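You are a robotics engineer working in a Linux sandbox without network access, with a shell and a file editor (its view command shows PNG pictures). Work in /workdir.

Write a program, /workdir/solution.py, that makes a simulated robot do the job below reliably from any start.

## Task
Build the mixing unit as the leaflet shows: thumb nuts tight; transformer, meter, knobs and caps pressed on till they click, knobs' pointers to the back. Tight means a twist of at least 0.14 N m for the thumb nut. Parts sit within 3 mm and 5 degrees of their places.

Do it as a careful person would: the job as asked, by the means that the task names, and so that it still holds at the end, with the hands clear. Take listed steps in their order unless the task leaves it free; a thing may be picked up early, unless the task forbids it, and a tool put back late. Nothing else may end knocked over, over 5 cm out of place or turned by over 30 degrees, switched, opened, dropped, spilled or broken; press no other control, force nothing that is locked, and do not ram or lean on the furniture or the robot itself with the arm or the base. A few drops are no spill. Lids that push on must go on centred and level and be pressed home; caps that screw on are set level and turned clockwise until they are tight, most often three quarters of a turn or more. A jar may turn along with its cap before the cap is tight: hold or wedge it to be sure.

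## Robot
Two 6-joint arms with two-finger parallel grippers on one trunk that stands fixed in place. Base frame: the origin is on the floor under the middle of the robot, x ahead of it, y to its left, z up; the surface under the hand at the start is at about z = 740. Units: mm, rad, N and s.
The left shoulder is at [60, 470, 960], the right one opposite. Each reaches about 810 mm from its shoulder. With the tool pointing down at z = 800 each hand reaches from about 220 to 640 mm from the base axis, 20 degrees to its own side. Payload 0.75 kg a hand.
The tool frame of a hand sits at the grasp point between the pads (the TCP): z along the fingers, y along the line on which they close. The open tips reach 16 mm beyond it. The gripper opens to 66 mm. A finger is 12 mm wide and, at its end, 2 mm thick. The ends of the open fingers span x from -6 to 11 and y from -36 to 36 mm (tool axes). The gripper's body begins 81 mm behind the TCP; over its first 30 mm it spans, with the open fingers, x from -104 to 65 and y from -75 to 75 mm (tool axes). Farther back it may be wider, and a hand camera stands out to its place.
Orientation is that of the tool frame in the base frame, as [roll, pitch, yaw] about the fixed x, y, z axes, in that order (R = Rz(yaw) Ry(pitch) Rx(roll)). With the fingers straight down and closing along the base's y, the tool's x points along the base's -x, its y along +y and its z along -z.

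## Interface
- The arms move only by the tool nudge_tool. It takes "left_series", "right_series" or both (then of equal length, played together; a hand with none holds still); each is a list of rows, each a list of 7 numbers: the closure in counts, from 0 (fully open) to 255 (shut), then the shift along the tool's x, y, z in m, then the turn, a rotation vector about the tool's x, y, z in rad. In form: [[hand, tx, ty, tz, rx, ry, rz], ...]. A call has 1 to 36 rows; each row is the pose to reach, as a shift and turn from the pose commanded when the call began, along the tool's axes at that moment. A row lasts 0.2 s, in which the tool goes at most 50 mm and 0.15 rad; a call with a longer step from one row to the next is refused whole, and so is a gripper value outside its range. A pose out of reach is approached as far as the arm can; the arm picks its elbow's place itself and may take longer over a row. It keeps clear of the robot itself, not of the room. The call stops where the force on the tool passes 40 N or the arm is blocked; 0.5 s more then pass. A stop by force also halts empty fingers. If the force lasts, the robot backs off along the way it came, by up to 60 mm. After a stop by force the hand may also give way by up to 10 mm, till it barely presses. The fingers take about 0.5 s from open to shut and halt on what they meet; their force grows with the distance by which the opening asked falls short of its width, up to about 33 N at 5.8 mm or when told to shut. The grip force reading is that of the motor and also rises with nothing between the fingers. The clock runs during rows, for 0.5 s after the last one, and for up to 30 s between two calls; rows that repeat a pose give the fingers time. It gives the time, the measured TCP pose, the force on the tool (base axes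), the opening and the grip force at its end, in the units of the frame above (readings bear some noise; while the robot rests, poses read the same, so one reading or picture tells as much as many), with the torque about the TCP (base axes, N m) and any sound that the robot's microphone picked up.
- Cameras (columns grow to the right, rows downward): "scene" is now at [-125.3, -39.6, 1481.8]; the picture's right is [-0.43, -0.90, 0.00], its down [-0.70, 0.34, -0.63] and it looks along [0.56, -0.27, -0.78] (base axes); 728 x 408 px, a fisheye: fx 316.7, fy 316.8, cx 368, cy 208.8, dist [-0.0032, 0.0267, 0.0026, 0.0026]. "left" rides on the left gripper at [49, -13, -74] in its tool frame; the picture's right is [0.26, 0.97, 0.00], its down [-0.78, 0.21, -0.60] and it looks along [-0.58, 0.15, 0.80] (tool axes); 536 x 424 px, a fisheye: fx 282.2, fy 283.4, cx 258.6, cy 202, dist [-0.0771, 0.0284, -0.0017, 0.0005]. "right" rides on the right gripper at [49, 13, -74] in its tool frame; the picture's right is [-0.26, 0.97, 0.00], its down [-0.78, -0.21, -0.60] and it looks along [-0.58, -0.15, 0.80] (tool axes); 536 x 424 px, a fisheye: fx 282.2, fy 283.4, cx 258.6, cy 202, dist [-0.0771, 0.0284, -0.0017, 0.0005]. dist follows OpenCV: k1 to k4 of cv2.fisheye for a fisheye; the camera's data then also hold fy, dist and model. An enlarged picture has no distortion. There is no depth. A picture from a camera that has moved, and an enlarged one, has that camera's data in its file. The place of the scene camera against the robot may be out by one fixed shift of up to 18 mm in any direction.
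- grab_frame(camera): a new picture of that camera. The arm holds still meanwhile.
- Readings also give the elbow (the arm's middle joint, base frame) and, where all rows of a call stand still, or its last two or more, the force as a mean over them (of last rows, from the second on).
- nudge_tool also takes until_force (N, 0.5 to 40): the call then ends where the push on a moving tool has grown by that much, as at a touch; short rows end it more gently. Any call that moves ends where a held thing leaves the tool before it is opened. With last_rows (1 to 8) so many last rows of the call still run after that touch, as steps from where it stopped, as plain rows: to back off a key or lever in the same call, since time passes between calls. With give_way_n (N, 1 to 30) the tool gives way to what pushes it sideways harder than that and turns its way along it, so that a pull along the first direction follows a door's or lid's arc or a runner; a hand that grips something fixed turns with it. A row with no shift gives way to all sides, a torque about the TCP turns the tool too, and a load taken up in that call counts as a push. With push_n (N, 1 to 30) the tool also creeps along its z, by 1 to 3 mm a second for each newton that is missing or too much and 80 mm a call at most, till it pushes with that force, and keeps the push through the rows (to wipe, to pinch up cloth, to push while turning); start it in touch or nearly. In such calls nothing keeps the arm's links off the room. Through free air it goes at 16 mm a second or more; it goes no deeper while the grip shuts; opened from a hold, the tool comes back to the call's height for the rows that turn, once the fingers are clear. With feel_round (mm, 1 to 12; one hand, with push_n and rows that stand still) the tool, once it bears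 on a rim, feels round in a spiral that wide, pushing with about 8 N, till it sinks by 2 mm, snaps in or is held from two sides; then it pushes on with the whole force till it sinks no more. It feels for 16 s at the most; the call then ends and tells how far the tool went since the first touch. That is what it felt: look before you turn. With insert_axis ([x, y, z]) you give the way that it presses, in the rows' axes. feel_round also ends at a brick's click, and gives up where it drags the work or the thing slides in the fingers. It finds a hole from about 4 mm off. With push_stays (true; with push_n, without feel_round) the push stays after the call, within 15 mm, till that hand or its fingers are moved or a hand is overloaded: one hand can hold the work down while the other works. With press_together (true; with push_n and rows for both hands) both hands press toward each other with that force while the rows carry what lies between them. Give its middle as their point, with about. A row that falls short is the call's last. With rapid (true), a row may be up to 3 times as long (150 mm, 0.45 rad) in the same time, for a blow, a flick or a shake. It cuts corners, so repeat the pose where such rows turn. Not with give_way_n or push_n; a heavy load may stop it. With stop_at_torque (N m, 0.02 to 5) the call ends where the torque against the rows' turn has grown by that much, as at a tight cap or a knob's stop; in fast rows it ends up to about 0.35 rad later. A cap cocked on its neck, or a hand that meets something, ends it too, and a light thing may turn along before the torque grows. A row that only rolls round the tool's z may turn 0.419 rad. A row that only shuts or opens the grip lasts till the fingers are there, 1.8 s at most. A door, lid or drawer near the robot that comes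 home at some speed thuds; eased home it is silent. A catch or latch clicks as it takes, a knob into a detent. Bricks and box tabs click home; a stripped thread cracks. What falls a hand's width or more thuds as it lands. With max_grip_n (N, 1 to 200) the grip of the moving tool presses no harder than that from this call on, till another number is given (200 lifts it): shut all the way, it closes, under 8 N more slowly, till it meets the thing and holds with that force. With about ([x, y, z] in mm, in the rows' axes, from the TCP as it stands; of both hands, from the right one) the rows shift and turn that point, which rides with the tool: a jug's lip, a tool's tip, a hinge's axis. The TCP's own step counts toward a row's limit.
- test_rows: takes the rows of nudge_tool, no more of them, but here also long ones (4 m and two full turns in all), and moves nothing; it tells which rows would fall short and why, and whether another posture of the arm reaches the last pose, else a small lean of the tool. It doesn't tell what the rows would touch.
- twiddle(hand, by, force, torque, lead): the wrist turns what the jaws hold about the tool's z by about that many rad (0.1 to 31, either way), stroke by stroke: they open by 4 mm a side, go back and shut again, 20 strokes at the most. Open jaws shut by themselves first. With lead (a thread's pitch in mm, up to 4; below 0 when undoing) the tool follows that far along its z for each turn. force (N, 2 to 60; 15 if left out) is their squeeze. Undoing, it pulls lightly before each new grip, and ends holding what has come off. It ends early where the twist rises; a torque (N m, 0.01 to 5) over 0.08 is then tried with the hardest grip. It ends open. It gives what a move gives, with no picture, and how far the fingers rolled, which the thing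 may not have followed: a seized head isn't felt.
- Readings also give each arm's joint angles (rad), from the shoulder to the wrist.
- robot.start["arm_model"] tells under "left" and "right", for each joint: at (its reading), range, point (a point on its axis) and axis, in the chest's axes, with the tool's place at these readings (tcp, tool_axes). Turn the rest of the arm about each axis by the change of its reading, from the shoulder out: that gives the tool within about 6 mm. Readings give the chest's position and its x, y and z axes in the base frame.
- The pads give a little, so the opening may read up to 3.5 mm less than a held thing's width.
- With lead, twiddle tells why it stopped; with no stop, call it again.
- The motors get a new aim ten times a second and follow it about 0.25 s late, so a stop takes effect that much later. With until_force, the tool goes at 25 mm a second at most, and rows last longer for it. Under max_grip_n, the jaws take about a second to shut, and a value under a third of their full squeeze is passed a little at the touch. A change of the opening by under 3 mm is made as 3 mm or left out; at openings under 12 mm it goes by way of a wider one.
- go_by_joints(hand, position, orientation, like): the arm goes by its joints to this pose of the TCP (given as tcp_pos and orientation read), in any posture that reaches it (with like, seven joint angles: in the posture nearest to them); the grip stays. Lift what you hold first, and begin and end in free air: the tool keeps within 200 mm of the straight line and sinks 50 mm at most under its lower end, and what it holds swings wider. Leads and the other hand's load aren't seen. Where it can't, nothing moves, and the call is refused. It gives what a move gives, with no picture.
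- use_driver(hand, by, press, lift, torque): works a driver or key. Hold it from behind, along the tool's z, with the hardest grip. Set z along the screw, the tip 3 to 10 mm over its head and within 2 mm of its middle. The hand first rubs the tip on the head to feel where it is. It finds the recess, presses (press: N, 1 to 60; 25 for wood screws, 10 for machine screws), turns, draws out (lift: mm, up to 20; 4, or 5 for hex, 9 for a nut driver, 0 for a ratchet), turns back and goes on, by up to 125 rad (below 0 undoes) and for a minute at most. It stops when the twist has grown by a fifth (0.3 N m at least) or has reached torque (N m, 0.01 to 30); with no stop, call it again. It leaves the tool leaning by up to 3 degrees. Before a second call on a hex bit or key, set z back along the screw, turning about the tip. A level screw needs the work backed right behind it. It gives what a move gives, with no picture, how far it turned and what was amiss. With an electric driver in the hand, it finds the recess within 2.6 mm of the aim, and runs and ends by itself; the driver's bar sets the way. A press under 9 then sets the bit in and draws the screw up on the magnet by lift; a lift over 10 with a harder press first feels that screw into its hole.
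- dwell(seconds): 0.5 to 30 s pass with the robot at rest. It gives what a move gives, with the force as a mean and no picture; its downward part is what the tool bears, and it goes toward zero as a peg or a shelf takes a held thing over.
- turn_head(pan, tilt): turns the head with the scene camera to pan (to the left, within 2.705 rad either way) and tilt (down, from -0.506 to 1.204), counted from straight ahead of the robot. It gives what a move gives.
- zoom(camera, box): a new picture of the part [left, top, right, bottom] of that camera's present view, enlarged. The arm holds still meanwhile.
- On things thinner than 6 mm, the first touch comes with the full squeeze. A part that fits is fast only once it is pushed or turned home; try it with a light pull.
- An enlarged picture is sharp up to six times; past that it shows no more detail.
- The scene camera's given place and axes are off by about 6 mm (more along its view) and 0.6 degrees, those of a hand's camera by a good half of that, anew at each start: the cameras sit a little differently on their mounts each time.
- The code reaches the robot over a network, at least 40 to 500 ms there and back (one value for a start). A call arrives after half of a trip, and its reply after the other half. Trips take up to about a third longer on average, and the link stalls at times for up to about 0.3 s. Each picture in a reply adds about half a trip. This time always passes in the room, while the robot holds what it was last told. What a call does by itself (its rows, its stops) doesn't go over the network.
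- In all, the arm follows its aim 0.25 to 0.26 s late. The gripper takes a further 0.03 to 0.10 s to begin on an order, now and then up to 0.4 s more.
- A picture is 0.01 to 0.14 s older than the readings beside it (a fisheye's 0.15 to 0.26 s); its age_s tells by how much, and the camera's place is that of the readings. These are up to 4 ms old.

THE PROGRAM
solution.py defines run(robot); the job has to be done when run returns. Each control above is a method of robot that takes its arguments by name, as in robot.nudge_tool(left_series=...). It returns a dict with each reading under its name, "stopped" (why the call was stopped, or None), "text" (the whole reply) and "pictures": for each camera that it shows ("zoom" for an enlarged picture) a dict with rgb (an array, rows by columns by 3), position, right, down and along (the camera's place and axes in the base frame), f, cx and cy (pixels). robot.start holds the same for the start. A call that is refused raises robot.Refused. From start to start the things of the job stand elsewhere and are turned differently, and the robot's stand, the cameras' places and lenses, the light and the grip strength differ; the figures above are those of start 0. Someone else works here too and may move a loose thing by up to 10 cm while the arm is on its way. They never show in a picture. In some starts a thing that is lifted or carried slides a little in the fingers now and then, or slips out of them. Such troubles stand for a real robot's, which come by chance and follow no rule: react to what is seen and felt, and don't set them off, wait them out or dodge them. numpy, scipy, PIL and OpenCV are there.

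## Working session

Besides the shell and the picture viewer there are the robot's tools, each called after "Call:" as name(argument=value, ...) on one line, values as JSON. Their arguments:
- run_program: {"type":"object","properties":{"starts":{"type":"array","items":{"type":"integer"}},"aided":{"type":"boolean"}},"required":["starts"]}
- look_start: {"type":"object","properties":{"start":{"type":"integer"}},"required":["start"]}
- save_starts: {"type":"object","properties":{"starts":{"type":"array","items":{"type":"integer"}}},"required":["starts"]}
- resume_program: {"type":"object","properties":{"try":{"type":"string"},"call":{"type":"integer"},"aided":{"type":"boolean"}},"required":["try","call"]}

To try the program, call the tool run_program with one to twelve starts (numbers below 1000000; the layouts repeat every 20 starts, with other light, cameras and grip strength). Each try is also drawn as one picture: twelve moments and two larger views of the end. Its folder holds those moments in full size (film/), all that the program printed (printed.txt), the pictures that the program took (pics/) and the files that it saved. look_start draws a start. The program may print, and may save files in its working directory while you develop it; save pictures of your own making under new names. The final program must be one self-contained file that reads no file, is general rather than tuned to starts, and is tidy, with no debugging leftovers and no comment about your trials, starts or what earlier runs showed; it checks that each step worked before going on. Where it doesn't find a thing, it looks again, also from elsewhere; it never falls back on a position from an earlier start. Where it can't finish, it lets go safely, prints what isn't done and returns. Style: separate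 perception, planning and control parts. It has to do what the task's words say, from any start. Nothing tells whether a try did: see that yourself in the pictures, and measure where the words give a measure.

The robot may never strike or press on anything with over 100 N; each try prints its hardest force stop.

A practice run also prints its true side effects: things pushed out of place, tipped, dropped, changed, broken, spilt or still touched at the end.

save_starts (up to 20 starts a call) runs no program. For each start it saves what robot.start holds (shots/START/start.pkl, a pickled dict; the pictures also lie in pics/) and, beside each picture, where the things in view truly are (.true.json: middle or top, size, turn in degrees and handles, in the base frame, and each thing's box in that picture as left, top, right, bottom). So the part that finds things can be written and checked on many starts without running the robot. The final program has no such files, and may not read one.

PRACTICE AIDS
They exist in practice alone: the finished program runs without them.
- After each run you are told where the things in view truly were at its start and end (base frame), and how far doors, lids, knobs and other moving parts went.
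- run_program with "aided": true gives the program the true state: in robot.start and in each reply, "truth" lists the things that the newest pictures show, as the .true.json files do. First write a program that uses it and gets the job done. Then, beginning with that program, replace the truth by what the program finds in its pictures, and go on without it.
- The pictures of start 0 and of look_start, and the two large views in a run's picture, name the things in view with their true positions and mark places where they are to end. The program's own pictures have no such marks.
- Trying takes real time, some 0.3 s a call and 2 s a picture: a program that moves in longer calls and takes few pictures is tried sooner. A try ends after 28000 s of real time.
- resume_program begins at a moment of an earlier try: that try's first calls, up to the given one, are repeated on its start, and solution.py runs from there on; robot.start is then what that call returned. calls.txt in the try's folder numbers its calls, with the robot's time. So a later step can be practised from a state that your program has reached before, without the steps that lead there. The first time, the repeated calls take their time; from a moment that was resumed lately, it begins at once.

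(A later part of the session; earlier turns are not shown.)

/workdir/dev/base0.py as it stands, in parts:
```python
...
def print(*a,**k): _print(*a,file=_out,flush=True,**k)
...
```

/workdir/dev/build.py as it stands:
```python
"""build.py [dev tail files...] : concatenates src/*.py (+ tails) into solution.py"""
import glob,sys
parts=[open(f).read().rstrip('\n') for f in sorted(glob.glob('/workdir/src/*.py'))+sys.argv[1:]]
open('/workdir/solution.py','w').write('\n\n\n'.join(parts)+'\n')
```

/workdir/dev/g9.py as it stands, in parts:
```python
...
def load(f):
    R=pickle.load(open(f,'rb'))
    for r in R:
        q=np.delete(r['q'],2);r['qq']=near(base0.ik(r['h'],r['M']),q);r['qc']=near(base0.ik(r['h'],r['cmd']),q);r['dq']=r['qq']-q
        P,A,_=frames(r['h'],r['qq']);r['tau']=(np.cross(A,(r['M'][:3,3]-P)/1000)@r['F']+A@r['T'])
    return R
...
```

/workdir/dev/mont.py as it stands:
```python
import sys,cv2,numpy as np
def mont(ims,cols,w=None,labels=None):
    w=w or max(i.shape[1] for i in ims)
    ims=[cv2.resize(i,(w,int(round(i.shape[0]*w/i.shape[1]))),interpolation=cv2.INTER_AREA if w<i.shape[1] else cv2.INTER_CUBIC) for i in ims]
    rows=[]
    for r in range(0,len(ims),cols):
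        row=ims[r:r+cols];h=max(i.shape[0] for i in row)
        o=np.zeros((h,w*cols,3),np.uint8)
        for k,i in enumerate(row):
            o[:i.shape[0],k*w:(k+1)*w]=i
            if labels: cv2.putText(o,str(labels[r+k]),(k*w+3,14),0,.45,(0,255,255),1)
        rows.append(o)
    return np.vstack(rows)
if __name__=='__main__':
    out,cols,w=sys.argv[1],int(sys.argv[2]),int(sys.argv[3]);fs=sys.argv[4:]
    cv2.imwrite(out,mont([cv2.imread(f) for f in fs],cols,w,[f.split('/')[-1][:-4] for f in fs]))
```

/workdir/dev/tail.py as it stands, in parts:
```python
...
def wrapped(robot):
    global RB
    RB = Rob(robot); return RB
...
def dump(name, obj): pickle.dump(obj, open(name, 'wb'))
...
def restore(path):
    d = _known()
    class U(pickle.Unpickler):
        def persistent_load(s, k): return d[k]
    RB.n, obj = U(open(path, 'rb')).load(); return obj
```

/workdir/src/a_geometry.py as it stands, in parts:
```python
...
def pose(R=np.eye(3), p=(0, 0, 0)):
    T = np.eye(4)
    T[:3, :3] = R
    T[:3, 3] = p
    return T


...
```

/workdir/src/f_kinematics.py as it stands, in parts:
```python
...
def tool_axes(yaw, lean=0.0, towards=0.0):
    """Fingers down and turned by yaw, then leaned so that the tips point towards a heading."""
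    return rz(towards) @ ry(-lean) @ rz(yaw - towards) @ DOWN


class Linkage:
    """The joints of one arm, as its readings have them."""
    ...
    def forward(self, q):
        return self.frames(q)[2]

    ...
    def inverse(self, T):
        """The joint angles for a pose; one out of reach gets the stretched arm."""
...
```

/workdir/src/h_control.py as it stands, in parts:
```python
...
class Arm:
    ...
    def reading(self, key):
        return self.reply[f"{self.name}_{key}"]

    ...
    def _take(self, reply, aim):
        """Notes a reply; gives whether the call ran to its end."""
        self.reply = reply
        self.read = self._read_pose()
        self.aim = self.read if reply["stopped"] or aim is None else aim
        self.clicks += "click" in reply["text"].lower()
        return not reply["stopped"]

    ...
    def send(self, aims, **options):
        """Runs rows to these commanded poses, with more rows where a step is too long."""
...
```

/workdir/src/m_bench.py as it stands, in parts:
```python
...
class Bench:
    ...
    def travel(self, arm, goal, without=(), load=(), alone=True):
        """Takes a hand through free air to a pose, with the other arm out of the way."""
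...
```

```bash
cd /workdir && cat src/k_planning.py src/m_bench.py
```

```text
# =====================================================================================
# Planning: what an arm can reach without touching anything, and the way there
# =====================================================================================

WRIST_REACH = 596.0


def finger_skin():
    """Rows of x, z and outward distance that cover a finger."""
    rows = []
    for z in (TIP, 14, 10, 5, 0, -7, -15, -25, -35, -46, -58, -70):
        front = np.interp(z, (-81, -46, -30, TIP), (22, 28, 18.3, 9.1))
        back = np.interp(z, (-50, TIP), (-25, -1))
        thick = np.interp(z, (-30, TIP), (18.4, 1.6))
        rows += [(x, z, outward) for x in np.linspace(back, front, 3 if z > -10 else 5) for outward in (0, thick)]
    return np.array(rows)


FINGER_SKIN = finger_skin()
HAND_SKIN = np.vstack([grid(np.linspace(-104, 65, 13), np.linspace(-75, 75, 11), [-81]),
                       grid(np.linspace(-104, 65, 7), [-75, 75], [-111]),
                       grid([-104, 65], np.linspace(-50, 50, 5), [-111]),
                       grid([38, 63], [-25, 0, 25], [-64])])


def finger_points(opening):
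    return np.hstack([finger_point(side, opening, *FINGER_SKIN.T) for side in (1, -1)]).T


def distance_to(obstacles, points, near=60.0):
    """The least distance from the points to the obstacles, up to near."""
    least = near
    for shape, T in obstacles:
        local = (points - T[:3, 3]) @ T[:3, :3]
        close = local[((local > shape.bounds[0] - least) & (local < shape.bounds[1] + least)).all(1)]
        if len(close):
            least = min(least, shape.distance(close).min())
    return least


def arm_room(arm, T, obstacles, near=30.0):
    """The room left round the body of the hand and the forearm when the tool is at T."""
    elbow, wrist = arm.linkage.frames(arm.linkage.inverse(T))[0][2:4]
    links = np.vstack([np.linspace(elbow, wrist, 13), np.linspace(wrist, apply(T, (0, 0, -125)), 4)])
    return min(distance_to(obstacles, apply(T, HAND_SKIN), near), distance_to(obstacles, links, near + 38) - 38)


def arm_blockers(arm):
    """Rough shapes for what an arm hides from the head."""
    joints, _, T = arm.linkage.frames(arm.joints)
    chain = [joints[0] - EZ * 150, joints[0], joints[2], joints[3], apply(T, (0, 0, -90))]
    blockers = [(hand_shape(arm.opening), arm.tool, 10.0)]
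    for a, b in zip(chain, chain[1:]):
        link = Shape(1e3)
        link.cylinder(0, 0, -40, norm(b - a) + 40, 105)
        blockers.append((link, pose(turn_onto(EZ, b - a), a), 0.0))
    return blockers


def finger_room(T, opening, obstacles, near=30.0):
    return distance_to(obstacles, apply(T, finger_points(opening)), near)


def joint_room(arm, T):
    """How far, in rad, a pose is from the ends of the joints' ranges; negative where it is out of reach."""
    spare = WRIST_REACH - norm(arm.linkage.wrist_offset(T))
    if spare < 0:
        return spare
    q = arm.linkage.inverse(T)
    return min((q - JOINT_RANGE[:, 0]).min() - 0.1, (JOINT_RANGE[:, 1] - q).min() - 0.1, q[4] - 0.3, 1.7 - abs(q[3]))


def is_free(arm, T, opening, obstacles, room):
    return (joint_room(arm, T) > 0 and arm_room(arm, T, obstacles, room) >= room
            and finger_room(T, opening, obstacles, room) >= room)


def bearing(arm, point):
    return heading(point - arm.linkage.shoulder)


def view_pose(mount, point, distance, R, through=(14, 0, 16)):
    """The tool's pose at which its camera sees a point from this far, in line with a point of the tool."""
    eye = mount[:3, 3]
    return pose(R, point - R @ (eye + unit(through - eye) * distance))


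def drawn_in(arm, towards, radius, height):
    return pose(tool_axes(towards), (arm.linkage.shoulder + rz(towards) @ (radius, 0, 0)) * (1, 1, 0) + EZ * height)


def way_room(arm, start, goal, obstacles, load):
    """The least room along the joints' straight way between two poses."""
    a, b = arm.linkage.inverse(start), arm.linkage.inverse(goal)
    shift, turn = gap(start, goal)
    carried = np.vstack([finger_points(arm.opening), *load])
    return min(min(arm_room(arm, T, obstacles), distance_to(obstacles, apply(T, carried), 30))
               for T in map(arm.linkage.forward, np.linspace(a, b, int(max(shift / 25, turn / 0.15)) + 3)))


def route(arm, goal, obstacles, load=()):
    """Poses that lead from where the arm is to the goal, as clear of the obstacles as its ends are."""
    start = arm.tool
    needed = min(20, *(0.7 * way_room(arm, T, T, obstacles, load) for T in (start, goal)))
    raised = [shifted(T, EZ * max(890 - T[2, 3], 0)) for T in (start, goal)]
    raised = [T if joint_room(arm, T) > 0 else end for T, end in zip(raised, (start, goal))]
    near = [drawn_in(arm, bearing(arm, T[:3, 3]), 270, 960) for T in (start, goal)]
    middle = drawn_in(arm, arm.linkage.sense * 50 * DEG, 400, 950)
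    choices = [[], raised[1:], raised[:1], raised, [middle], [raised[0], middle, raised[1]], near[:1], near[1:], near,
               [raised[0], *near, raised[1]]]
    best = (-np.inf, None)
    for stops in choices:
        poses = [start, *stops, goal]
        room = min(way_room(arm, a, b, obstacles, load) for a, b in zip(poses, poses[1:]))
        best = max(best, (room, poses[1:]), key=lambda item: item[0])
        if room >= needed:
            break
    return best[1] if best[0] > min(needed, 3) - 1e-6 else None


def calibration_views(arm, mount, targets, obstacles, count):
    """Pairs of a target's name and a pose that sees it, in postures as unlike each other as can be."""
    random = np.random.default_rng(0)
    views = []
    for _ in range(500):
        name = random.choice(list(targets))
        point = targets[name][:3, 3] + EZ * 15
        ahead = bearing(arm, point)
        R = tool_axes(ahead + random.uniform(-2.6, 2.6), random.uniform(0, 40 * DEG), random.uniform(-np.pi, np.pi))
        T = view_pose(mount, point, random.uniform(200, 330), R)
        steep = unit(apply(T, mount[:3, 3]) - point)[2] > 0.62
        if steep and is_free(arm, T, FULL_OPENING, obstacles, 45):
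            views.append((name, T))
    joints = np.array([arm.linkage.inverse(T) for _, T in views]) * (2, 2, 1.5, 1, 1, 0.4)
    chosen = [int(np.linalg.norm(joints - joints.mean(0), axis=1).argmin())]
    while len(chosen) < min(count, len(views)):
        chosen.append(int(np.linalg.norm(joints[:, None] - joints[chosen], axis=2).min(1).argmax()))
    return [views[i] for i in chosen]


# =====================================================================================
# The bench: the robot's arms and cameras, and what is known about the things on the table
# =====================================================================================


class Trouble(Exception):
    """A step did not go as planned; it may be tried again."""


class Bench:
    def __init__(self, robot):
        self.robot = robot
        self.left, self.right = Arm(robot, "left"), Arm(robot, "right")
        self.arms = (self.left, self.right)
        self.head = Camera(robot, "scene")
        self.camera = {arm.name: HandCamera(robot, arm) for arm in self.arms}
        self.parked = set()
        self.mat = None
        self.fixtures = {}
        self.parts = []

    def obstacles(self, *without):
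        things = [(FIXTURES[name][0], T) for name, T in self.fixtures.items() if name not in without]
        things += [(part.kind.shape, part.T) for part in self.parts if part.T is not None and part not in without]
        return [(ROOM, self.mat), (STAND, np.eye(4))] + things

    def park_pose(self, arm):
        return drawn_in(arm, (-60 if arm is self.left else -100) * DEG, 185, 1000)

    def park(self, arm):
        if arm.name not in self.parked:
            self.travel(arm, self.park_pose(arm), alone=False)
            self.parked.add(arm.name)

    def draw_back(self):
        """Clears the head's view before anything is known: first straight back from the walls, then in."""
        for arm in (self.right, self.left):
            arm.send([shifted(arm.aim, (-120, 15 * arm.linkage.sense, 0))])
            arm.swing(arm.linkage.inverse(self.park_pose(arm)))
            self.parked.add(arm.name)

    def travel(self, arm, goal, without=(), load=(), alone=True):
        """Takes a hand through free air to a pose, with the other arm out of the way."""
        if alone:
            self.park(self.left if arm is self.right else self.right)
        self.parked.discard(arm.name)
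        stops = route(arm, goal, self.obstacles(*without), load)
        if stops is None:
            raise Trouble("there is no free way for the arm")
        for T in stops:
            if not arm.swing(arm.calibration.joints_for(T)):
                raise Trouble("the arm was stopped on its way")

    def set_up(self):
        self.draw_back()
        self.map_table()
        for arm in self.arms:
            self.calibrate(arm)

    def head_pictures(self, wide):
        return [self.head.enlarged(wide, apply(self.mat, (-20, y, 0)), 400) for y in (-350, -100, 150, 400)]

    def map_table(self):
        """Finds the mat and the three large things on it, and levels the head's camera by them."""
        for head in (None, (-0.3, 0.9), (-0.6, 0.8), (0.1, 0.8)):
            if head:
                self.robot.turn_head(pan=head[0], tilt=head[1])
            wide = self.head.wide()
            mat = find_mat(wide)
            if mat.score < 0.7:
                continue
            self.mat = mat.T
            tiles = self.head_pictures(wide)
            resting = [(MAT_SIZE, fit_edges(MAT, mat.T, tiles, [12, 12, 12, 0.012, 0.012, 0.03], (12, 8, 5, 3)).T)]
            change = levelling(resting, wide.camera[:3, 3])
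            self.head.correct(change, [wide, *tiles])
            mat = change @ resting[0][1]
            fits = {name: find_fixture(name, wide, tiles, mat, [5, 5, 2, 0.005, 0.005, 0.03]) for name in FIXTURES}
            if any(fit is None or fit.score < 0.55 for fit in fits.values()):
                continue
            resting = [(MAT_SIZE, mat)] + [(FIXTURES[name][1], fit.T) for name, fit in fits.items()]
            change = levelling(resting, wide.camera[:3, 3])
            self.head.correct(change, [wide, *tiles])
            self.mat = laid_flat(change @ mat)
            for name, fit in fits.items():
                T = laid_flat(change @ fit.T)
                self.fixtures[name] = fit_edges(FIXTURES[name][0], T, nearest_first(tiles, T[:3, 3]), FLAT, (4, 3)).T
            return tiles
        raise Trouble("the mat, the case, the board or the panel is not to be seen")

    def calibrate(self, arm):
        """Learns where the hand's camera sits, and where the hand truly is, from looks at the large things."""
        camera = self.camera[arm.name]
        views = calibration_views(arm, camera.mount, self.fixtures, self.obstacles(), 10)
        self.travel(arm, views[0][1])
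        fingers = []
        for opening in (46, 30, 14):
            arm.open_to(opening)
            fingers.append(camera.finger_view())
        log('mount', camera.find_mount(fingers), difference(camera.mount, camera.given_mount) * [1, 1, 1, 1e3, 1e3, 1e3])
        arm.open_to(0)
        sightings = []
        for name, T in views:
            self.travel(arm, T)
            wide = camera.wide()
            sure = len(sightings) >= 3
            fit = locate(FIXTURES[name][0], self.fixtures[name], [wide], [8, 8, 8, 0.05, 0.05, 0.05],
                         20 if sure else 45, (0,) if sure else (-0.05, 0, 0.05), wide.camera[:3, 3])
            log(name, round(fit.score, 2), difference(fit.T, self.fixtures[name]) * [1, 1, 1, 1e3, 1e3, 1e3], arm.joints)
            if fit.score > 0.5:
                sightings.append((arm.joints, self.fixtures[name] @ inv(fit.T) @ wide.camera))
                misfits = arm.calibration.learn(sightings, camera.mount)
        log(misfits, (arm.calibration.errors.reshape(4, 6) * [[1, 1, 1, 1e3, 1e3, 1e3], [1e3] * 6, [1e3] * 6, [1, 1, 1, 1e3, 1e3, 1e3]]).round(1).tolist())
```

Call:
resume_program(try="011_start106", call=95, aided=true)

```text
start 106: the program ran to its end; ended at 184 s after 76 calls; force stops 0; side effects: none; picture: runs/012_start106/film.png
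truly, at the start (base frame, mm): circuit board middle [534.0, -43.0, 771.0], turned -90.0 degrees; mixing unit panel middle [529.0, -648.0, 766.0], turned -90.0 degrees; copper transformer middle [296.0, -14.0, 760.0], turned 95.0 degrees; level meter middle [445.0, 99.0, 758.0], turned -153.0 degrees; gain knob middle [270.0, -790.0, 750.0], turned 113.0 degrees; fader cap middle [379.0, -658.0, 755.0], turned -107.0 degrees; thumb nut middle [424.0, -54.0, 754.0], turned 115.0 degrees; gain knob middle [389.0, -533.0, 756.0], turned -98.0 degrees; fader cap middle [404.0, -776.0, 755.0], turned 10.0 degrees; thumb nut middle [510.0, 103.0, 750.0], turned 178.0 degrees; gain knob middle [303.0, -677.0, 756.0], turned 69.0 degrees; fader cap middle [384.0, -727.0, 755.0], turned -124.0 degrees; thumb nut middle [372.0, -57.0, 754.0], turned -65.0 degrees; gain knob middle [340.0, -604.0, 756.0], turned -128.0 degrees; fader cap middle [294.0, -544.0, 755.0], turned 129.0 degrees; thumb nut middle [381.0, 52.0, 754.0], turned 46.0 degrees
truly, at the end (base frame, mm): circuit board middle [530.0, -41.0, 771.0], turned -90.0 degrees; mixing unit panel middle [529.0, -648.0, 766.0], turned -90.0 degrees; copper transformer middle [296.0, -14.0, 760.0], turned 95.0 degrees; level meter middle [445.0, 99.0, 758.0], turned -153.0 degrees; gain knob middle [270.0, -790.0, 750.0], turned 113.0 degrees; thumb nut middle [424.0, -54.0, 754.0], turned 115.0 degrees; fader cap middle [404.0, -776.0, 755.0], turned 10.0 degrees; thumb nut middle [510.0, 103.0, 750.0], turned 178.0 degrees; gain knob middle [303.0, -677.0, 756.0], turned 69.0 degrees; fader cap middle [384.0, -727.0, 755.0], turned -124.0 degrees; thumb nut middle [372.0, -57.0, 754.0], turned -65.0 degrees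; fader cap middle [294.0, -544.0, 755.0], turned 129.0 degrees; thumb nut middle [381.0, 52.0, 754.0], turned 46.0 degrees; master knob middle [386.0, -176.0, 756.0], turned 62.0 degrees; teal mailer front wall middle [326.0, -163.0, 601.0], turned to 0.0 degrees (shut 90.0, open 0.0); mixing unit case middle [469.0, -348.0, 776.0], turned -90.0 degrees
truly, parts that move: teal mailer front wall turns from 90 (shut) to 0 (open) degrees: 0 at the start, 0 to 0 on the way, 0 at the end
```

```bash
cd /workdir && cat runs/012_start106/out.txt; ls runs/012_start106 runs/012_start106/film
```

```text
[95 41s] grip 0 room 0.11476326056666072 26.34365523348855 3.3999999999999497
[99 44s] sight 0.75 [ 0.09  0.37 -0.58  0.3   1.52  0.88] [0.05 0.04 0.08 1.09 1.5  0.66]
[100 45s]   glide 25 [-0.58 -0.99 -0.89  5.95 -1.59 -2.18] [0.9, 0.0, 1.9]
[101 45s]   glide 10 [-0.83 -2.21 -3.26 -9.42 11.1  -4.6 ] [-4.4, -3.4, 1.6]
[102 45s]   glide 4 [ 2.35  0.61  2.67  1.81 -6.77 -2.48] [-0.2, 0.0, 0.9]
[103 46s]   glide 0 [  1.95   0.97   2.23   5.89 -10.71  -0.52] [-0.3, 0.5, 1.4]
[104 46s] sight low 0.78 [  2.49   0.64   2.04   4.81 -11.25   0.02]
[105 48s] shut 15.4 33.2
[106 49s] shut moved board 0.77 [ 0.05  0.33 -0.04 -0.73 -0.41 -0.93]
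[108 51s]   lifted 4 0.76 in hand [ 0.04  0.03 -0.01  3.26 -3.42 -0.25] tool [-0.24 -0.03 -0.96 -1.68 -1.6  -5.57] [6.0, 5.0, -3.1] 15.4
[110 54s]   lifted 10 0.78 in hand [ 0.03  0.04 -0.01  5.37 -5.03 -1.11] tool [ -2.68  -2.15  -4.06 -13.12  11.73  -4.31] [1.2, 0.5, -3.5] 15.4
[112 56s]   lifted 25 0.76 in hand [ 0.03  0.04 -0.02  6.22 -5.33 -0.94] tool [ -2.91  -2.29  -4.98 -12.6    9.85  -0.43] [2.8, 3.1, -4.7] 15.4
[115 61s]   dwelt 0.77 in hand [ 0.02  0.02 -0.01  4.81 -4.7  -0.72]
[121 66s] after 0.75 [-2.78 -0.11 -0.44  0.27  0.44  3.89]
[121 66s] grip 1 room 0.18854562982891437 30.0 -0.3661431074742496
[124 68s] sight 0.79 [-0.22 -0.05 -0.6  -0.26  1.63 -0.25] [0.06 0.03 0.07 0.77 1.4  0.65]
[125 69s]   glide 25 [-1.89 -0.59 -1.93 -2.24  0.15  1.13] [0.1, -0.5, 1.0]
[126 69s]   glide 10 [ -2.77  -3.87  -4.77 -12.26  14.95   1.49] [-3.1, -2.9, 2.3]
[127 70s]   glide 4 [ 0.03 -2.3  -1.18 -4.92  3.11 -4.12] [-2.6, -2.7, 0.9]
[128 71s]   glide 0 [ 0.39 -0.83  1.59 -0.84  0.57 -1.72] [-3.1, -3.7, 4.4]
[129 72s] sight low 0.7 [ 0.45 -1.04  1.22 -1.8   0.35 -1.3 ]
[130 74s] shut 13.8 33.2
[131 75s] shut moved board 0.69 [ 0.12 -0.    0.36  6.    1.26 -1.18]
[133 77s]   lifted 4 0.36 in hand [ -0.56  -0.1    1.78  26.53  -2.23 -24.32] tool [ 1.58  0.28  4.6  -4.39 -5.14 16.98] [0.3, 0.2, -0.2] 12.4
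[135 80s]   lifted 10 0.45 in hand [ -0.09   0.28   1.46  99.38 -12.09 -14.7 ] tool [ 1.54 -0.13  1.79 -5.49 -4.83 10.74] [2.0, 1.7, -3.9] 12.0
[137 83s]   lifted 25 0.66 in hand [  0.21   0.98   0.29 167.97  -6.97   5.77] tool [-0.71  1.95 -1.09  5.73  0.34  9.66] [4.6, 3.8, -3.3] 11.5
[140 89s]   dwelt 0.67 in hand [  0.21   0.95   0.3  172.91  -6.52   6.68]
[146 96s] after 0.8 [-0.82  3.81 -0.54  1.34  1.86 -2.94]
[146 96s] grip 2 room -0.02387188668286902 30.0 2.8864753607480456
[149 98s] sight 0.74 [ 0.08  0.11 -0.38 -0.42 -0.02 -0.24] [0.06 0.03 0.07 0.83 1.39 0.62]
[150 99s]   glide 25 [ 0.4   2.97  2.15 13.69 -0.45 -6.72] [1.1, 1.7, 1.4]
[151 99s]   glide 10 [ 1.83 -1.26  0.53 -3.03 -2.73  0.55] [0.9, 0.6, 1.6]
[152 100s]   glide 4 [ 1.58 -0.95  0.1   0.79 -5.71  7.8 ] [0.9, 1.1, 1.7]
[153 100s]   glide 0 [-0.48 -0.68 -2.33 -5.17 -1.1   3.53] [-5.1, -5.6, 2.2]
[154 101s] sight low 0.7 [-0.28 -0.9  -2.37 -7.37 -2.92  5.56]
[155 102s] shut 11.5 32.7
[156 103s] shut moved board 0.71 [-0.2  -0.21  0.03  0.13  0.94 -1.37]
[158 106s]   lifted 4 0.7 in hand [-0.04  0.02  0.02 -0.9  -0.45  0.27] tool [ 0.53 -2.44 -3.75 -3.52  0.29 -1.9 ] [4.3, 4.1, -5.8] 11.5
[160 107s]   lifted 10 0.7 in hand [-0.05  0.04  0.01 -1.26  0.13 -0.12] tool [  0.89  -1.21  -1.14  -6.61   2.28 -10.18] [0.5, 0.5, -2.8] 11.5
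[162 109s]   lifted 25 0.69 in hand [-0.04  0.02 -0.   -1.53  0.62 -0.09] tool [  0.22  -1.81  -2.82 -11.82   0.18   5.48] [5.8, 6.5, -4.1] 11.5
[165 115s]   dwelt 0.7 in hand [-0.03  0.01 -0.01 -2.14  0.58  1.33]
[171 119s] after 0.74 [-0.83 -1.57 -0.36 -1.3  -0.22  2.41]
runs/012_start106:
calls.txt
film
film.png
g0a.png
g0b10.png
g0b25.png
g0b4.png
g1a.png
g1b10.png
g1b25.png
g1b4.png
g2a.png
g2b10.png
g2b25.png
g2b4.png
out.txt
pics
printed.txt
solution.py

runs/012_start106/film:
00_0s.png
01_10s.png
02_31s.png
03_44s.png
04_57s.png
05_69s.png
06_94s.png
07_106s.png
08_125s.png
09_140s.png
10_166s.png
11_184s.png
```

View /workdir/runs/012_start106/film.png

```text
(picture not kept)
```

```bash
cd /workdir && cat dev/e3.py dev/e4.py dev/e5.py | cut -c1-260; sed -n 98,104p runs/012_start106/calls.txt | cut -c1-400; ls runs/00[3-8]*/ | head -60
```

```text
def run(robot):
    b=Bot(robot); t0=time.time(); h='right'
    b.joints('left',tool([260,200,1000],-30))
    b.upd(robot.turn_head(pan=-.3,tilt=.6))
    # gripper from outside
    for yaw,lean,g in[(90,45,0),(90,45,255),(180,0,0),(0,-40,0)]:
        b.joints(h,tool([330,-250,1050],yaw-60 if yaw==180 else yaw,lean,0 if yaw==90 else None)); b.rel(h,[0,0,0],grip=g,hold=5)
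        p=b.grab('scene','g'); zoom_at(b,'scene',p,(b.meas(h)@[0,0,-70,1])[:3],300,'gripper')
    b.joints(h,tool([560,-270,930],10,35))
    for g in[0,60,120,180,255]:
        b.rel(h,[0,0,0],grip=g,hold=5); b.show(h,'grip'); p=b.grab(h,'fing'); b.zoom(h,[110,60,400,290],'fing')
    b.rel(h,[0,0,0],grip=0,hold=3)
    T=tool([490,-548,830],0,0); b.move(h,tool([490,-400,900])); b.move(h,T,hold=3)
    def shot(tag):
        b.show(h,tag); b.grab(h,tag)
    shot('s')
    for ax in range(3):
        for d in[2]*6+[-2]*9+[2]*3:
            b.rel(h,np.eye(3)[ax]*d,hold=2); shot('s%d'%ax)
    for k in range(3):
        b.upd(robot.dwell(seconds=2)); shot('dwell')
    rng=np.random.default_rng(0)
    for k in range(45):
        X=[[529,-548,750],[471,-249,750]][k%3==2]
        for _ in range(100):
            T=view(h,X,rng.uniform(230,300),rng.uniform(-70,80),rng.uniform(0,35),rng.uniform(-180,180))
            q=ik(h,T)
            if q is not None and (q>LIM[:,0]+.1).all() and (q<LIM[:,1]-.1).all() and abs(q[3])<1.2 and T[2,3]>850 and T[0,3]<540: break
        b.move(h,T,hold=3); shot('r%d'%(k%3==2))
    print(time.time()-t0)
    b.save()
import os
def run(robot):
    b=Bot(robot);R=[];rng=np.random.default_rng(0)
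    print(os.getcwd(),os.path.exists('/workdir/NOTES.md'),os.cpu_count())
    def rec(tag,h):
        R.append(dict(tag=tag,h=h,cmd=b.cmd[h].copy(),M=b.meas(h),q=np.array(b.last[h+'_joint angles']),F=np.array(b.last[h+'_contact_force']),T=np.array(b.last[h+'_torque']),t=b.last['t'],stop=b.last['stopped']))
    t0=time.time()
    for h,p,yaw,lean in[('right',(480,-250,860),0,0),('right',(330,-500,820),30,0),('right',(540,-130,880),20,0),('left',(350,100,860),-40,0)]:
        if h=='left': b.joints('right',tool((350,-400,1000)))
        T=tool(p,yaw,lean);b.joints(h,T);rec('go',h)
        q0=ik(h,T)
        for s in(1,-1):
            for a in(.04,.042,.046,.036,.026,.016):
                b.move(h,fk(h,q0+s*a*np.array([1,-1,1,1,1,1])*np.array([.5,1,1,.5,.5,.5])),step=45,astep=.14);rec('step',h)
                if a==.046:
                    for d in(.5,1,4,10):
                        b.upd(robot.dwell(seconds=d));rec('dwell',h)
        for k in range(8):
            b.move(h,fk(h,q0+rng.normal(0,.02,6)*[1,.7,1,1,1,1]),step=45,astep=.14,hold=k%2*3);rec('rand',h)
    h='left';b.joints(h,tool((330,10,800),-40));b.move(h,b.cmd[h],grip=255,hold=3)
    for k in range(9):
        b.rel(h,[0,0,-8]);rec('press',h)
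        if b.last['stopped']: break
    b.rel(h,[0,0,90]);rec('up',h)
    print(b.last['text']);print(time.time()-t0,b.n)
    pickle.dump(R,open('R.pkl','wb'))
def run(robot):
    b=Bot(robot);h='right'
    b.joints(h,tool((480,-250,860)))
    def go(d,n,hold=0):
        out=[]
        for k in range(n):
            M=b.meas(h);b.upd(robot.nudge_tool(right_series=[[0,*d]]*(1+hold)));D=inv(M)@b.meas(h)
            out.append(np.r_[D[:3,3],Rot.from_matrix(D[:3,:3]).as_rotvec()*1e3])
        out=np.array(out);print(d)
        for i in range(6): print('  ',' '.join(f'{v:5.1f}' for v in out[:,i]))
    go([0,0,0,0,0,.04],1);go([0,0,0,0,0,.002],16);go([0,0,0,0,0,0],6);go([0,0,0,.02,0,0],1);go([0,0,0,.002,0,0],16)
    go([0,.01,0,0,0,0],1);go([0,.0003,0,0,0,0],16);go([0,0,.02,0,0,0],1);go([0,0,.001,0,0,0],16)
    print(robot.test_rows(right_series=[[0,0,0,.01,0,0,0]]))
98 100.0 s nudge_tool
99 100.1 s grab_frame
100 101.5 s nudge_tool
101 102.5 s nudge_tool
102 103.5 s nudge_tool
103 104.5 s nudge_tool
104 104.5 s grab_frame
runs/003_start1/:
calls.txt
film
film.png
pics
printed.txt
solution.py

runs/004_start1/:
calls.txt
film
film.png
log.pkl
pics
printed.txt
solution.py

runs/005_start1/:
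calls.txt
film
film.png
log.pkl
out.txt
pics
printed.txt
solution.py

runs/006_start1/:
calls.txt
film
film.png
log.pkl
out.txt
pics
printed.txt
solution.py

runs/007_start1/:
R.pkl
calls.txt
film
film.png
out.txt
pics
printed.txt
solution.py

runs/007_start21/:
R.pkl
calls.txt
film
film.png
out.txt
pics
printed.txt
solution.py

runs/008_start1/:
calls.txt
film
```

```bash
cd /workdir && cat runs/008_start1/printed.txt | cut -c1-140 | head -64; python3 - <<'E'
import pickle,numpy as np
exec(open('dev/lib.py').read())
np.set_printoptions(precision=1,suppress=True,linewidth=200)
R=pickle.load(open('runs/007_start1/R.pkl','rb'))
last=None
for r in R[:29]:
    L=Linkage(r['h']); q=L.inverse(r['M']); a=L.inverse(r['cmd'])
    print(r['tag'][:5].ljust(5),((q-a)*1e3), ((q-last)*1e3) if last is not None else '')
    last=q
E
```

```text
Traceback (most recent call last):
  File "<stdin>", line 2, in <module>
  File "<string>", line 6, in <module>
ModuleNotFoundError: No module named 'mont'
```

```bash
cd /workdir && cat dev/lib.py | head -12; cat runs/008_start1/out.txt | cut -c1-140 | head -64; cd dev; python3 - <<'E'
from lib import *
import pickle
np.set_printoptions(precision=1,suppress=True,linewidth=200)
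R=pickle.load(open('../runs/007_start1/R.pkl','rb'))
last=None
for r in R[:29]:
    L=Linkage(r['h']); q=L.inverse(r['M']); a=L.inverse(r['cmd'])
    print(r['tag'][:5].ljust(5),((q-a)*1e3), ((q-last)*1e3) if last is not None else '')
    last=q
E
```

```text
import pickle,sys,os,time,json
import glob
for _f in sorted(glob.glob('/workdir/src/*.py')):
    exec(compile(open(_f).read(),_f,'exec'))
np.set_printoptions(precision=2,suppress=True,linewidth=170)
from mont import mont
def camof(p):
    R=np.c_[p['right'],p['down'],p['along']];u,_,v=np.linalg.svd(R);return pose(u@v,p['position'])
def overlay(p,items,scale=1,box=None):
    im=cv2.resize(np.ascontiguousarray(p.rgb[...,::-1]),None,fx=scale,fy=scale,interpolation=cv2.INTER_CUBIC)
    for k,(shape,T) in enumerate(items):
        o=Outline(shape,T,p,3000)
[0, 0, 0, 0, 0, 0.04]
     1.6
     0.3
     3.0
     3.8
     7.1
    28.0
[0, 0, 0, 0, 0, 0.002]
     0.1   0.1   0.1  -0.0   0.1   0.1   0.3  -0.2   0.0   0.6  -0.1   0.0  -0.1  -0.3   0.1  -0.0
     0.2  -0.0  -0.1   0.0  -0.0   0.1   0.1  -0.1   0.0  -0.5   0.0   0.1   0.0   0.4  -0.0   0.0
     0.2   0.0   0.1   0.1   0.0   0.1   0.0  -0.0   0.0   0.0  -0.0  -0.0  -0.0   0.1   0.1   0.1
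    -0.0   0.0   0.0   0.0   0.0  -0.0  -0.0   4.9   0.0  -0.1   0.0   0.0   0.0  -0.1   0.0   0.0
     2.0   0.0   0.0   0.0   0.0   1.0   2.0  -1.9  -0.0   2.1   0.0   0.0   0.0  -1.9   0.0   0.0
     4.0   0.0   0.0   0.0   0.0   3.0   2.0  11.0  -2.0   5.0   0.0   0.0   0.0   7.0   0.0   0.0
[0, 0, 0, 0, 0, 0]
    -0.1   0.0  -0.1   0.0  -0.1   0.0
     0.0   0.0   0.1   0.0   0.0   0.0
    -0.0   0.0   0.1   0.0  -0.0   0.0
     0.0   0.0   0.0   0.0   0.0   0.0
     0.0   0.0   0.0   0.0   0.0   0.0
     0.0   0.0   0.0   0.0   0.0   0.0
[0, 0, 0, 0.02, 0, 0]
     1.4
    -1.8
    -0.4
    15.8
     7.2
     9.9
[0, 0, 0, 0.002, 0, 0]
    -0.1   0.2  -0.1  -0.9  -0.1  -0.1  -0.2   0.2   0.0  -0.1   1.1  -0.1   0.2  -0.4  -0.2  -0.2
     0.1   0.3   0.1   0.1   0.1   0.0  -0.2   0.3  -0.0   0.1  -1.1   0.0  -0.0   0.3   0.1   0.1
    -0.0   0.4  -0.0   0.8  -0.0  -0.1   0.0  -0.0  -0.1  -0.0  -0.1  -0.0  -0.4   0.7  -0.0  -0.3
     0.0   3.0   0.0   6.1   1.0   0.0   4.0   1.0   0.0   0.0   5.0   2.0   6.0  -0.0   0.0   0.0
     0.0  -1.9   0.0  -1.2   0.0   0.0  -3.9  -0.0   0.0   0.0   7.0   0.0  -1.9   2.0   0.0  -2.0
     0.0   2.1   0.0  -5.0   0.0   0.0   2.2  -0.0   0.0   0.0  -0.3   0.0   1.1  -0.1   0.0   0.1
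[0, 0.01, 0, 0, 0, 0]
     1.4
     9.7
    -1.0
     5.1
     0.8
    -4.0
[0, 0.0003, 0, 0, 0, 0]
    -0.8  -0.1  -0.1   0.5  -0.5  -0.1   0.0  -0.1   0.5  -0.1   0.1  -0.1  -0.1   0.3  -0.1  -0.4
     0.5   0.1   0.1   1.1   0.2   0.1   0.0   0.1   0.6   0.1   0.8   0.1   0.1  -0.2   0.1   0.2
     0.5   0.2  -0.0   0.8   0.7  -0.0   0.0  -0.0  -0.1  -0.0  -0.1  -0.1  -0.0  -0.1  -0.1  -0.0
     2.0   0.0   0.0   0.0   0.0   0.0   0.0   0.0   0.0   0.0  -0.0   0.0   0.0   1.0   0.0   0.0
    -2.1   0.0   0.0   1.0   0.0   0.0   0.0   0.0   0.0   0.0  -1.0   0.0   0.0   1.0   0.0   0.0
    -0.9   0.0   0.0  -0.1   0.0   0.0   0.0   0.0   0.0   0.0   0.1   0.0   0.0  -0.1   0.0   0.0
[0, 0, 0.02, 0, 0, 0]
    -2.5
     2.5
    14.5
    -7.0
    -8.1
    -1.5
[0, 0, 0.001, 0, 0, 0]
     0.4   0.1  -0.1   0.1  -0.3  -0.0   0.3   0.4   0.1  -0.5  -0.3  -0.3   0.1  -0.2   0.8  -0.4
     0.1   0.3  -0.3   0.0   0.4   0.0  -0.2  -0.4   0.5   0.3  -0.2   0.3  -0.1   0.3  -0.4   0.3
     1.5   1.7   1.5   0.4   1.1   0.2   1.0   2.0   2.0   0.2   1.0   0.7   0.2   0.7   2.1   1.1
     0.0   2.0   0.0   0.0  -2.0   2.0  -2.0   2.0   0.0  -2.0   2.0  -2.0   2.0  -2.0   2.0   0.0
     1.0   0.0   0.0   0.0  -0.0   0.0  -0.9   3.0  -0.1  -1.0  -0.0   0.0  -0.0  -3.1   4.1  -2.0
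    -0.1  -0.0   0.0   0.0   0.0  -0.0   2.1  -0.2  -1.0   0.1  -0.0   0.0  -0.0  -0.8   0.8   0.1
{'stopped': None, 'text': 'every row is in reach', 'every row is in reach': '', 'truth': [{'name': 'circuit board', 'centre': [534.0, 57.0, 
go    [-2.8  1.3  6.3 -0.5 -5.   4. ] 
step  [-1.9 31.4  2.9 -0.9 -5.5 -1.9] [20.9 -9.9 36.6 19.6 19.5 14.1]
step  [-2.5 31.1  3.5 -1.9 -6.7 -2.5] [ 0.4 -2.3  2.6  0.  -0.3  0.4]
step  [-2.  30.4  4.2 -3.7 -8.9 -0.1] [ 2.4 -4.6  4.7  0.2 -0.2  4.3]
dwell [-1.9 30.2  4.7 -3.1 -8.3 -0.3] [ 0.1 -0.2  0.5  0.5  0.6 -0.1]
dwell [-1.4 29.1  5.5 -3.1 -8.   0.2] [ 0.5 -1.1  0.8  0.   0.3  0.5]
dwell [-1.3 27.5  6.7 -3.1 -7.6  0.4] [ 0.1 -1.5  1.2  0.   0.3  0.1]
dwell [-0.5 22.9  9.5 -3.2 -8.   1.2] [ 0.8 -4.7  2.8 -0.1 -0.4  0.8]
step  [-1.3 13.4 14.8  3.9 -1.1 -0.3] [-5.7  0.5 -4.7  2.   2.  -6.5]
step  [ 1.   5.6 13.8  3.9  2.6  6.3] [ -2.7   2.3 -11.   -5.   -1.4   1.5]
step  [-1.7  5.8 12.7  8.7  5.1 -3.4] [ -7.8  10.1 -11.   -0.2  -2.5 -14.7]
step  [ 1.4  5.7 13.6  3.4  5.9  5.2] [-24.8  55.9 -55.1 -33.3 -27.2 -19.4]
step  [ 2.5  6.2 12.3  3.9  6.8  2.5] [ 0.   2.5 -3.3 -0.5 -0.1 -3.8]
step  [2.6 9.3 9.  5.9 8.9 2.6] [-1.8  7.1 -7.2 -0.   0.1 -1.8]
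dwell [ 2.2 10.4  7.1  5.9  9.8  2.2] [-0.4  1.1 -2.   0.   0.9 -0.4]
dwell [ 2.6 11.2  5.2  4.9  9.   3.1] [ 0.4  0.8 -1.8 -1.  -0.8  0.8]
dwell [ 1.9 11.4  5.   5.9  6.4  1.9] [-0.7  0.1 -0.3  1.  -2.6 -1.2]
dwell [ 0.7 14.   1.2  5.9  7.4  0.7] [-1.2  2.7 -3.7  0.   1.  -1.2]
step  [-1.2 24.2 -0.9 -0.6  0.7  0.6] [ 3.1  0.2  7.8 -1.6 -1.7  4.9]
step  [ 1.6 34.2 -0.2 -5.6 -3.7  1.4] [ 7.8 -0.1 10.7  0.   0.6  5.8]
step  [-3.  35.8 -4.4 -1.9  2.4 -2.4] [ 0.4 -8.3  5.8  8.7 11.1  1.3]
rand  [-1.9 38.6 -7.8 -4.8  4.1 -4. ] [ 11.7 -15.1  25.5   7.2  -1.   13.6]
rand  [-2.  23.1 16.3  6.1  0.8 -1.8] [ 23.4  -0.4  -2.8 -16.5  -5.1  -4.2]
rand  [-3.  29.9 17.8 -1.8  1.  -1.3] [-73.6  -9.6  -9.3   2.8   1.8  -6.6]
rand  [ 1.4 12.7 -2.4 -3.9  3.6 -6. ] [59.2  0.5  2.2 39.9  0.2  8.7]
rand  [-3.8 25.1  4.3  3.2  5.   0.9] [  4.6  -0.9  -5.6 -38.7   5.6   4.3]
rand  [-0.1 27.6 -3.8 -0.8 -1.8 -0.2] [-34.6  -1.8   3.6  25.2   6.6   1.6]
rand  [-1.1 28.5 -8.3 -7.6  8.5  1.2] [  6.2   2.   14.4  12.3 -19.1  24.6]
rand  [-0.5 15.9  2.9  2.  -5.5 -0.1] [ 40.6   0.2   0.8 -26.6  40.4   7.6]
```

```bash
cd /workdir && cat > dev/e10.py <<'E'
def run(robot):
    robot = wrapped(robot); b = restore('/workdir/runs/011_start106/setup.ck'); arm = b.right; L = arm.linkage
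    C = b.fixtures['case']; rec = []
    def byj(q):
        aim = L.forward(q)
        arm._take(robot.go_by_joints(hand='right', position=aim[:3, 3].tolist(), orientation=Rotation.from_matrix(aim[:3, :3]).as_euler('xyz').tolist(), like=np.insert(q, 2, 0.).tolist()), aim)
    def byn(q, n=1, hold=0):
        a = L.inverse(arm.aim); arm.send([L.forward(a + (q - a) * (k + 1) / n) for k in range(n)] + [L.forward(q)] * hold)
    def note(tag):
        rec.append((tag, L.inverse(arm.aim), arm.joints, arm.reply['t'], np.array(arm.reading('joint angles')), arm.reading('contact_force')))
    T = C @ pose(tool_axes(0), (22, 44, 110)); b.travel(arm, T); note('go')
    S = np.array([1, 1, 1, 1, 1, 1.])
    for name, go in (('J', byj), ('N', byn), ('H', lambda q: byn(q, 1, 2))):
        for s in (1, -1):
            a = L.inverse(arm.aim) + s * S * np.array([.012, .04, .03, .02, .02, .02]); go(a); note(name + 'big')
            for k in range(10):
                a = a + s * S * .0015; go(a); note(name + 'small')
    rng = np.random.default_rng(0); a0 = L.inverse(arm.aim)
    for k in range(12):
        s = rng.choice([-1, 1], 6); n = (1, 3, 8)[k % 3]
        byj(a0 - s * np.array([.012, .03, .025, .02, .02, .02])); note('Jback')
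        byn(a0 + s * np.array([.012, .03, .025, .02, .02, .02]), n); note('rows%d' % n)
    dump('rec.pkl', rec)
E
python3 dev/build.py dev/tail.py dev/e10.py
```

```text
(no output)
```

Call:
resume_program(try="011_start106", call=95, aided=true)

```text
start 106: the program ran to its end; ended at 184 s after 92 calls; force stops 0; side effects: none; picture: runs/013_start106/film.png
truly, at the start (base frame, mm): circuit board middle [534.0, -43.0, 771.0], turned -90.0 degrees; mixing unit panel middle [529.0, -648.0, 766.0], turned -90.0 degrees; copper transformer middle [296.0, -14.0, 760.0], turned 95.0 degrees; level meter middle [445.0, 99.0, 758.0], turned -153.0 degrees; gain knob middle [270.0, -790.0, 750.0], turned 113.0 degrees; fader cap middle [379.0, -658.0, 755.0], turned -107.0 degrees; thumb nut middle [424.0, -54.0, 754.0], turned 115.0 degrees; gain knob middle [389.0, -533.0, 756.0], turned -98.0 degrees; fader cap middle [404.0, -776.0, 755.0], turned 10.0 degrees; thumb nut middle [510.0, 103.0, 750.0], turned 178.0 degrees; gain knob middle [303.0, -677.0, 756.0], turned 69.0 degrees; fader cap middle [384.0, -727.0, 755.0], turned -124.0 degrees; thumb nut middle [372.0, -57.0, 754.0], turned -65.0 degrees; gain knob middle [340.0, -604.0, 756.0], turned -128.0 degrees; fader cap middle [294.0, -544.0, 755.0], turned 129.0 degrees; thumb nut middle [381.0, 52.0, 754.0], turned 46.0 degrees
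truly, at the end (base frame, mm): circuit board middle [534.0, -43.0, 771.0], turned -90.0 degrees; mixing unit panel middle [529.0, -648.0, 766.0], turned -90.0 degrees; copper transformer middle [296.0, -14.0, 760.0], turned 95.0 degrees; level meter middle [445.0, 99.0, 758.0], turned -153.0 degrees; fader cap middle [379.0, -658.0, 755.0], turned -107.0 degrees; thumb nut middle [424.0, -54.0, 754.0], turned 115.0 degrees; gain knob middle [389.0, -533.0, 756.0], turned -98.0 degrees; gain knob middle [303.0, -677.0, 756.0], turned 69.0 degrees; fader cap middle [384.0, -727.0, 755.0], turned -124.0 degrees; thumb nut middle [372.0, -57.0, 754.0], turned -65.0 degrees; gain knob middle [340.0, -604.0, 756.0], turned -128.0 degrees; fader cap middle [294.0, -544.0, 755.0], turned 129.0 degrees; thumb nut middle [381.0, 52.0, 754.0], turned 46.0 degrees; master knob middle [386.0, -176.0, 756.0], turned 62.0 degrees; mixing unit case middle [469.0, -348.0, 776.0], turned -90.0 degrees; kit board middle [459.0, -348.0, 744.0], turned -90.0 degrees
truly, parts that move: teal mailer front wall turns from 90 (shut) to 0 (open) degrees: 0 at the start, 0 to 0 on the way, 0 at the end
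```

```bash
cd /workdir/dev; python3 - <<'E'
from lib import *
np.set_printoptions(precision=1,suppress=True,linewidth=200,formatter={'float':lambda v:f'{v:5.1f}'})
R=pickle.load(open('../runs/013_start106/rec.pkl','rb'))
last=None
print(R[0][2],R[0][4])
for tag,a,q,t,ja,F in R:
    if last is not None and not tag.startswith('H'): print(tag.ljust(6),(q-a)*1e3, (q-last)*1e3 if 'small' in tag else '',round(t-lt,1))
    last=q;lt=t
E
cat ../runs/013_start106/out.txt | head -5
```

```text
[  0.4   0.5   1.6  -0.0   1.0   0.4] [  0.4   0.5   0.0   1.6  -0.0   1.0   0.3]
Jbig   [ -1.9   2.9   4.3  -5.1  -9.3  -2.4]  0.9
Jsmall [ -1.5   4.3   4.0  -6.9  -5.0   0.0] [  1.9   2.8   1.2  -0.3   5.8   4.0] 0.8
Jsmall [ -2.0   7.1   1.9  -2.3  -2.6  -0.6] [  1.0   4.3  -0.6   6.2   3.9   0.9] 0.8
Jsmall [ -0.8   6.9   2.7  -4.7  -2.0   0.9] [  2.6   1.3   2.3  -0.9   2.1   3.0] 0.8
Jsmall [ -2.9   5.0   2.3  -0.5  -3.0  -1.9] [ -0.6  -0.3   1.2   5.6   0.5  -1.3] 0.8
Jsmall [ -0.9   6.6   0.7  -2.0  -3.1   2.0] [  3.5   3.1  -0.1   0.0   1.4   5.4] 0.7
Jsmall [ -2.4   5.5   2.1  -4.4  -4.4   0.7] [ -0.1   0.5   2.9  -0.8   0.1   0.2] 0.8
Jsmall [ -1.9   4.4   5.1  -2.5  -4.3   0.7] [  2.0   0.4   4.5   3.3   1.6   1.5] 0.8
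Jsmall [ -2.2   5.3   4.5  -3.9  -3.7   0.0] [  1.2   2.3   0.9   0.1   2.1   0.8] 0.7
Jsmall [ -3.2   5.5   2.5  -0.3  -3.9  -1.4] [  0.4   1.7  -0.5   5.1   1.3   0.1] 0.8
Jsmall [ -2.1   4.5   2.8  -1.2  -4.6  -0.6] [  2.6   0.5   1.8   0.5   0.9   2.3] 0.8
Jbig   [  3.7  33.0  13.8  -0.2   3.8   6.2]  0.8
Jsmall [  4.7  33.6   9.9  -0.8   4.7   4.3] [ -0.4  -0.9  -5.4  -2.1  -0.6  -3.3] 0.8
Jsmall [  0.9  34.9   8.7   2.2   7.6  -0.2] [ -5.4  -0.2  -2.7   1.5   1.4  -6.0] 0.7
Jsmall [  2.0  32.8  11.6   1.7   1.2   1.0] [ -0.4  -3.6   1.4  -2.0  -7.9  -0.3] 0.8
Jsmall [  3.5  33.8  12.8   2.8   2.5   2.7] [ -0.0  -0.5  -0.3  -0.4  -0.2   0.2] 0.8
Jsmall [  4.6  32.4  10.6  -0.3   0.3   6.0] [ -0.4  -2.8  -3.7  -4.5  -3.7   1.9] 0.8
Jsmall [  4.3  33.7  11.3   2.3   2.5   5.3] [ -1.8  -0.2  -0.8   1.0   0.7  -2.3] 0.7
Jsmall [  3.4  34.4   6.0   1.9   6.8   3.4] [ -2.4  -0.8  -6.7  -1.9   2.8  -3.4] 0.8
Jsmall [  1.2  32.1   8.4   1.6   4.3   0.1] [ -3.7  -3.8   0.9  -1.8  -4.0  -4.8] 0.8
Jsmall [  1.1  32.2   9.6   3.0   4.4  -2.0] [ -1.6  -1.4  -0.3  -0.1  -1.5  -3.6] 0.7
Jsmall [  1.8  28.7  10.5   3.3  -3.0   0.3] [ -0.8  -5.1  -0.6  -1.2  -8.8   0.7] 0.8
Nbig   [ -1.0   9.1  -8.8  -3.5   1.4  -2.3]  0.8
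Nsmall [ -2.2   9.1  -0.5  -1.7  -1.8  -3.3] [  0.3   1.5   9.9   3.3  -1.7   0.5] 0.9
Nsmall [ -1.5   9.0  -1.2  -1.1  -4.0  -3.6] [  2.2   1.4   0.8   2.0  -0.7   1.1] 0.7
Nsmall [ -1.2   9.9  -3.6  -2.7   0.6  -1.4] [  1.8   2.5  -1.0  -0.0   6.0   3.8] 0.8
Nsmall [ -0.7   9.1  -2.5  -3.4  -0.1  -1.3] [  2.0   0.6   2.6   0.8   0.8   1.6] 0.8
Nsmall [ -2.6  11.6  -1.8  -0.8   3.7  -4.4] [ -0.4   4.0   2.2   4.1   5.3  -1.6] 0.7
Nsmall [ -2.5  10.3  -3.7  -2.2   2.3  -4.4] [  1.6   0.2  -0.4   0.1   0.2   1.5] 0.8
Nsmall [ -3.3   9.1  -3.3  -0.5  -0.3  -4.8] [  0.7   0.3   2.0   3.2  -1.2   1.1] 0.8
Nsmall [ -1.6   8.1  -4.2  -2.5   0.6  -2.9] [  3.2   0.5   0.5  -0.6   2.4   3.4] 0.7
Nsmall [ -1.8   7.2   1.6  -3.0  -1.7  -3.9] [  1.3   0.6   7.3   1.1  -0.7   0.5] 0.8
Nsmall [ -2.6   6.9   0.3  -1.8  -0.0  -2.0] [  0.7   1.2   0.2   2.6   3.1   3.4] 0.8
Nbig   [  0.6  33.2  12.6   6.9   4.5  -3.3]  0.8
Nsmall [  1.9  30.8  13.3   4.3   2.4  -3.1] [ -0.3  -3.9  -0.8  -4.0  -3.6  -1.2] 0.7
Nsmall [  3.1  32.7   7.6   3.5   4.9  -0.6] [ -0.2   0.4  -7.2  -2.3   1.1   1.0] 0.8
Nsmall [  3.5  33.2   2.2   2.3   8.8   2.2] [ -1.1  -1.0  -6.9  -2.7   2.4   1.3] 0.9
Nsmall [  2.9  33.3   4.9   1.9   3.7  -1.5] [ -2.1  -1.4   1.1  -1.9  -6.6  -5.2] 0.8
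Nsmall [ -0.3  35.6   4.6   3.8   3.9  -4.8] [ -4.7   0.8  -1.8   0.4  -1.2  -4.8] 0.8
Nsmall [  0.7  36.6   2.2   3.0   7.3  -4.6] [ -0.5  -0.5  -3.9  -2.3   1.9  -1.3] 0.7
Nsmall [  0.3  34.4   1.9   2.7   7.6  -5.2] [ -1.9  -3.8  -1.9  -1.7  -1.2  -2.1] 0.8
Nsmall [  1.3  34.8   4.1   2.2   7.9  -3.1] [ -0.5  -1.1   0.7  -2.1  -1.1   0.6] 0.8
Nsmall [  1.4  35.7   7.0   2.9   6.7  -1.7] [ -1.4  -0.6   1.4  -0.8  -2.7  -0.1] 0.7
Nsmall [  2.3  33.6   5.6   1.7   4.9   0.6] [ -0.6  -3.6  -2.9  -2.7  -3.3   0.8] 0.8
Jback  [  3.2  32.0  12.6  -2.5  -1.0  -1.2]  0.8
rows1  [ -2.5   8.1   1.8   5.4   1.9   0.3]  0.8
Jback  [ -2.4   8.4   4.7   4.2  -1.1  -0.9]  0.8
rows3  [  4.6  28.5  18.9  -4.1  -7.6  -2.2]  1.2
Jback  [  2.8  28.6  11.5   5.6   9.8   4.4]  0.8
rows8  [ -2.7   4.6   2.0  -6.7  -2.8   0.8]  2.1
Jback  [  2.0  33.1   2.4   1.4   8.2   1.5]  0.9
rows1  [  0.1   1.3  19.8  -4.2  -6.3   6.5]  0.7
Jback  [  0.2  33.1  12.3  -0.3   6.7   3.5]  0.9
rows3  [  4.2   5.2  -1.3  -0.4  -2.8   1.4]  1.2
Jback  [  3.5   7.6   1.6  -0.0   1.2   3.3]  0.7
rows8  [ -3.7  34.6  13.8  -5.1   4.0  -3.0]  2.2
Jback  [ -3.1   3.1   2.3  -0.2  -7.0  -1.8]  0.9
rows1  [  1.3  28.3  14.7   4.0   7.5  -1.1]  0.9
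Jback  [ -2.0   6.5  -4.3   2.5   5.1  -1.8]  0.9
rows3  [  3.3  31.6  13.7  -2.5  -1.6  -1.1]  1.1
Jback  [  0.2  31.8  11.8  -3.2  -1.2  12.9]  0.8
rows8  [  3.0   2.9   7.1   2.4  -4.3  -4.5]  2.2
Jback  [  2.5  37.5   5.0   1.0   5.2   0.4]  0.9
rows1  [ -4.3   3.0  15.3  -1.3  -4.9  -9.4]  0.7
Jback  [  1.2  30.4  13.5  -2.2   1.9   0.4]  0.9
rows3  [ -3.9   3.3   3.8   4.6  -9.7   3.9]  1.1
Jback  [  2.5  31.8  15.2   0.5  -2.5  -3.1]  0.9
rows8  [ -2.2   3.5   2.8  -3.8   1.7   1.6]  2.1
```

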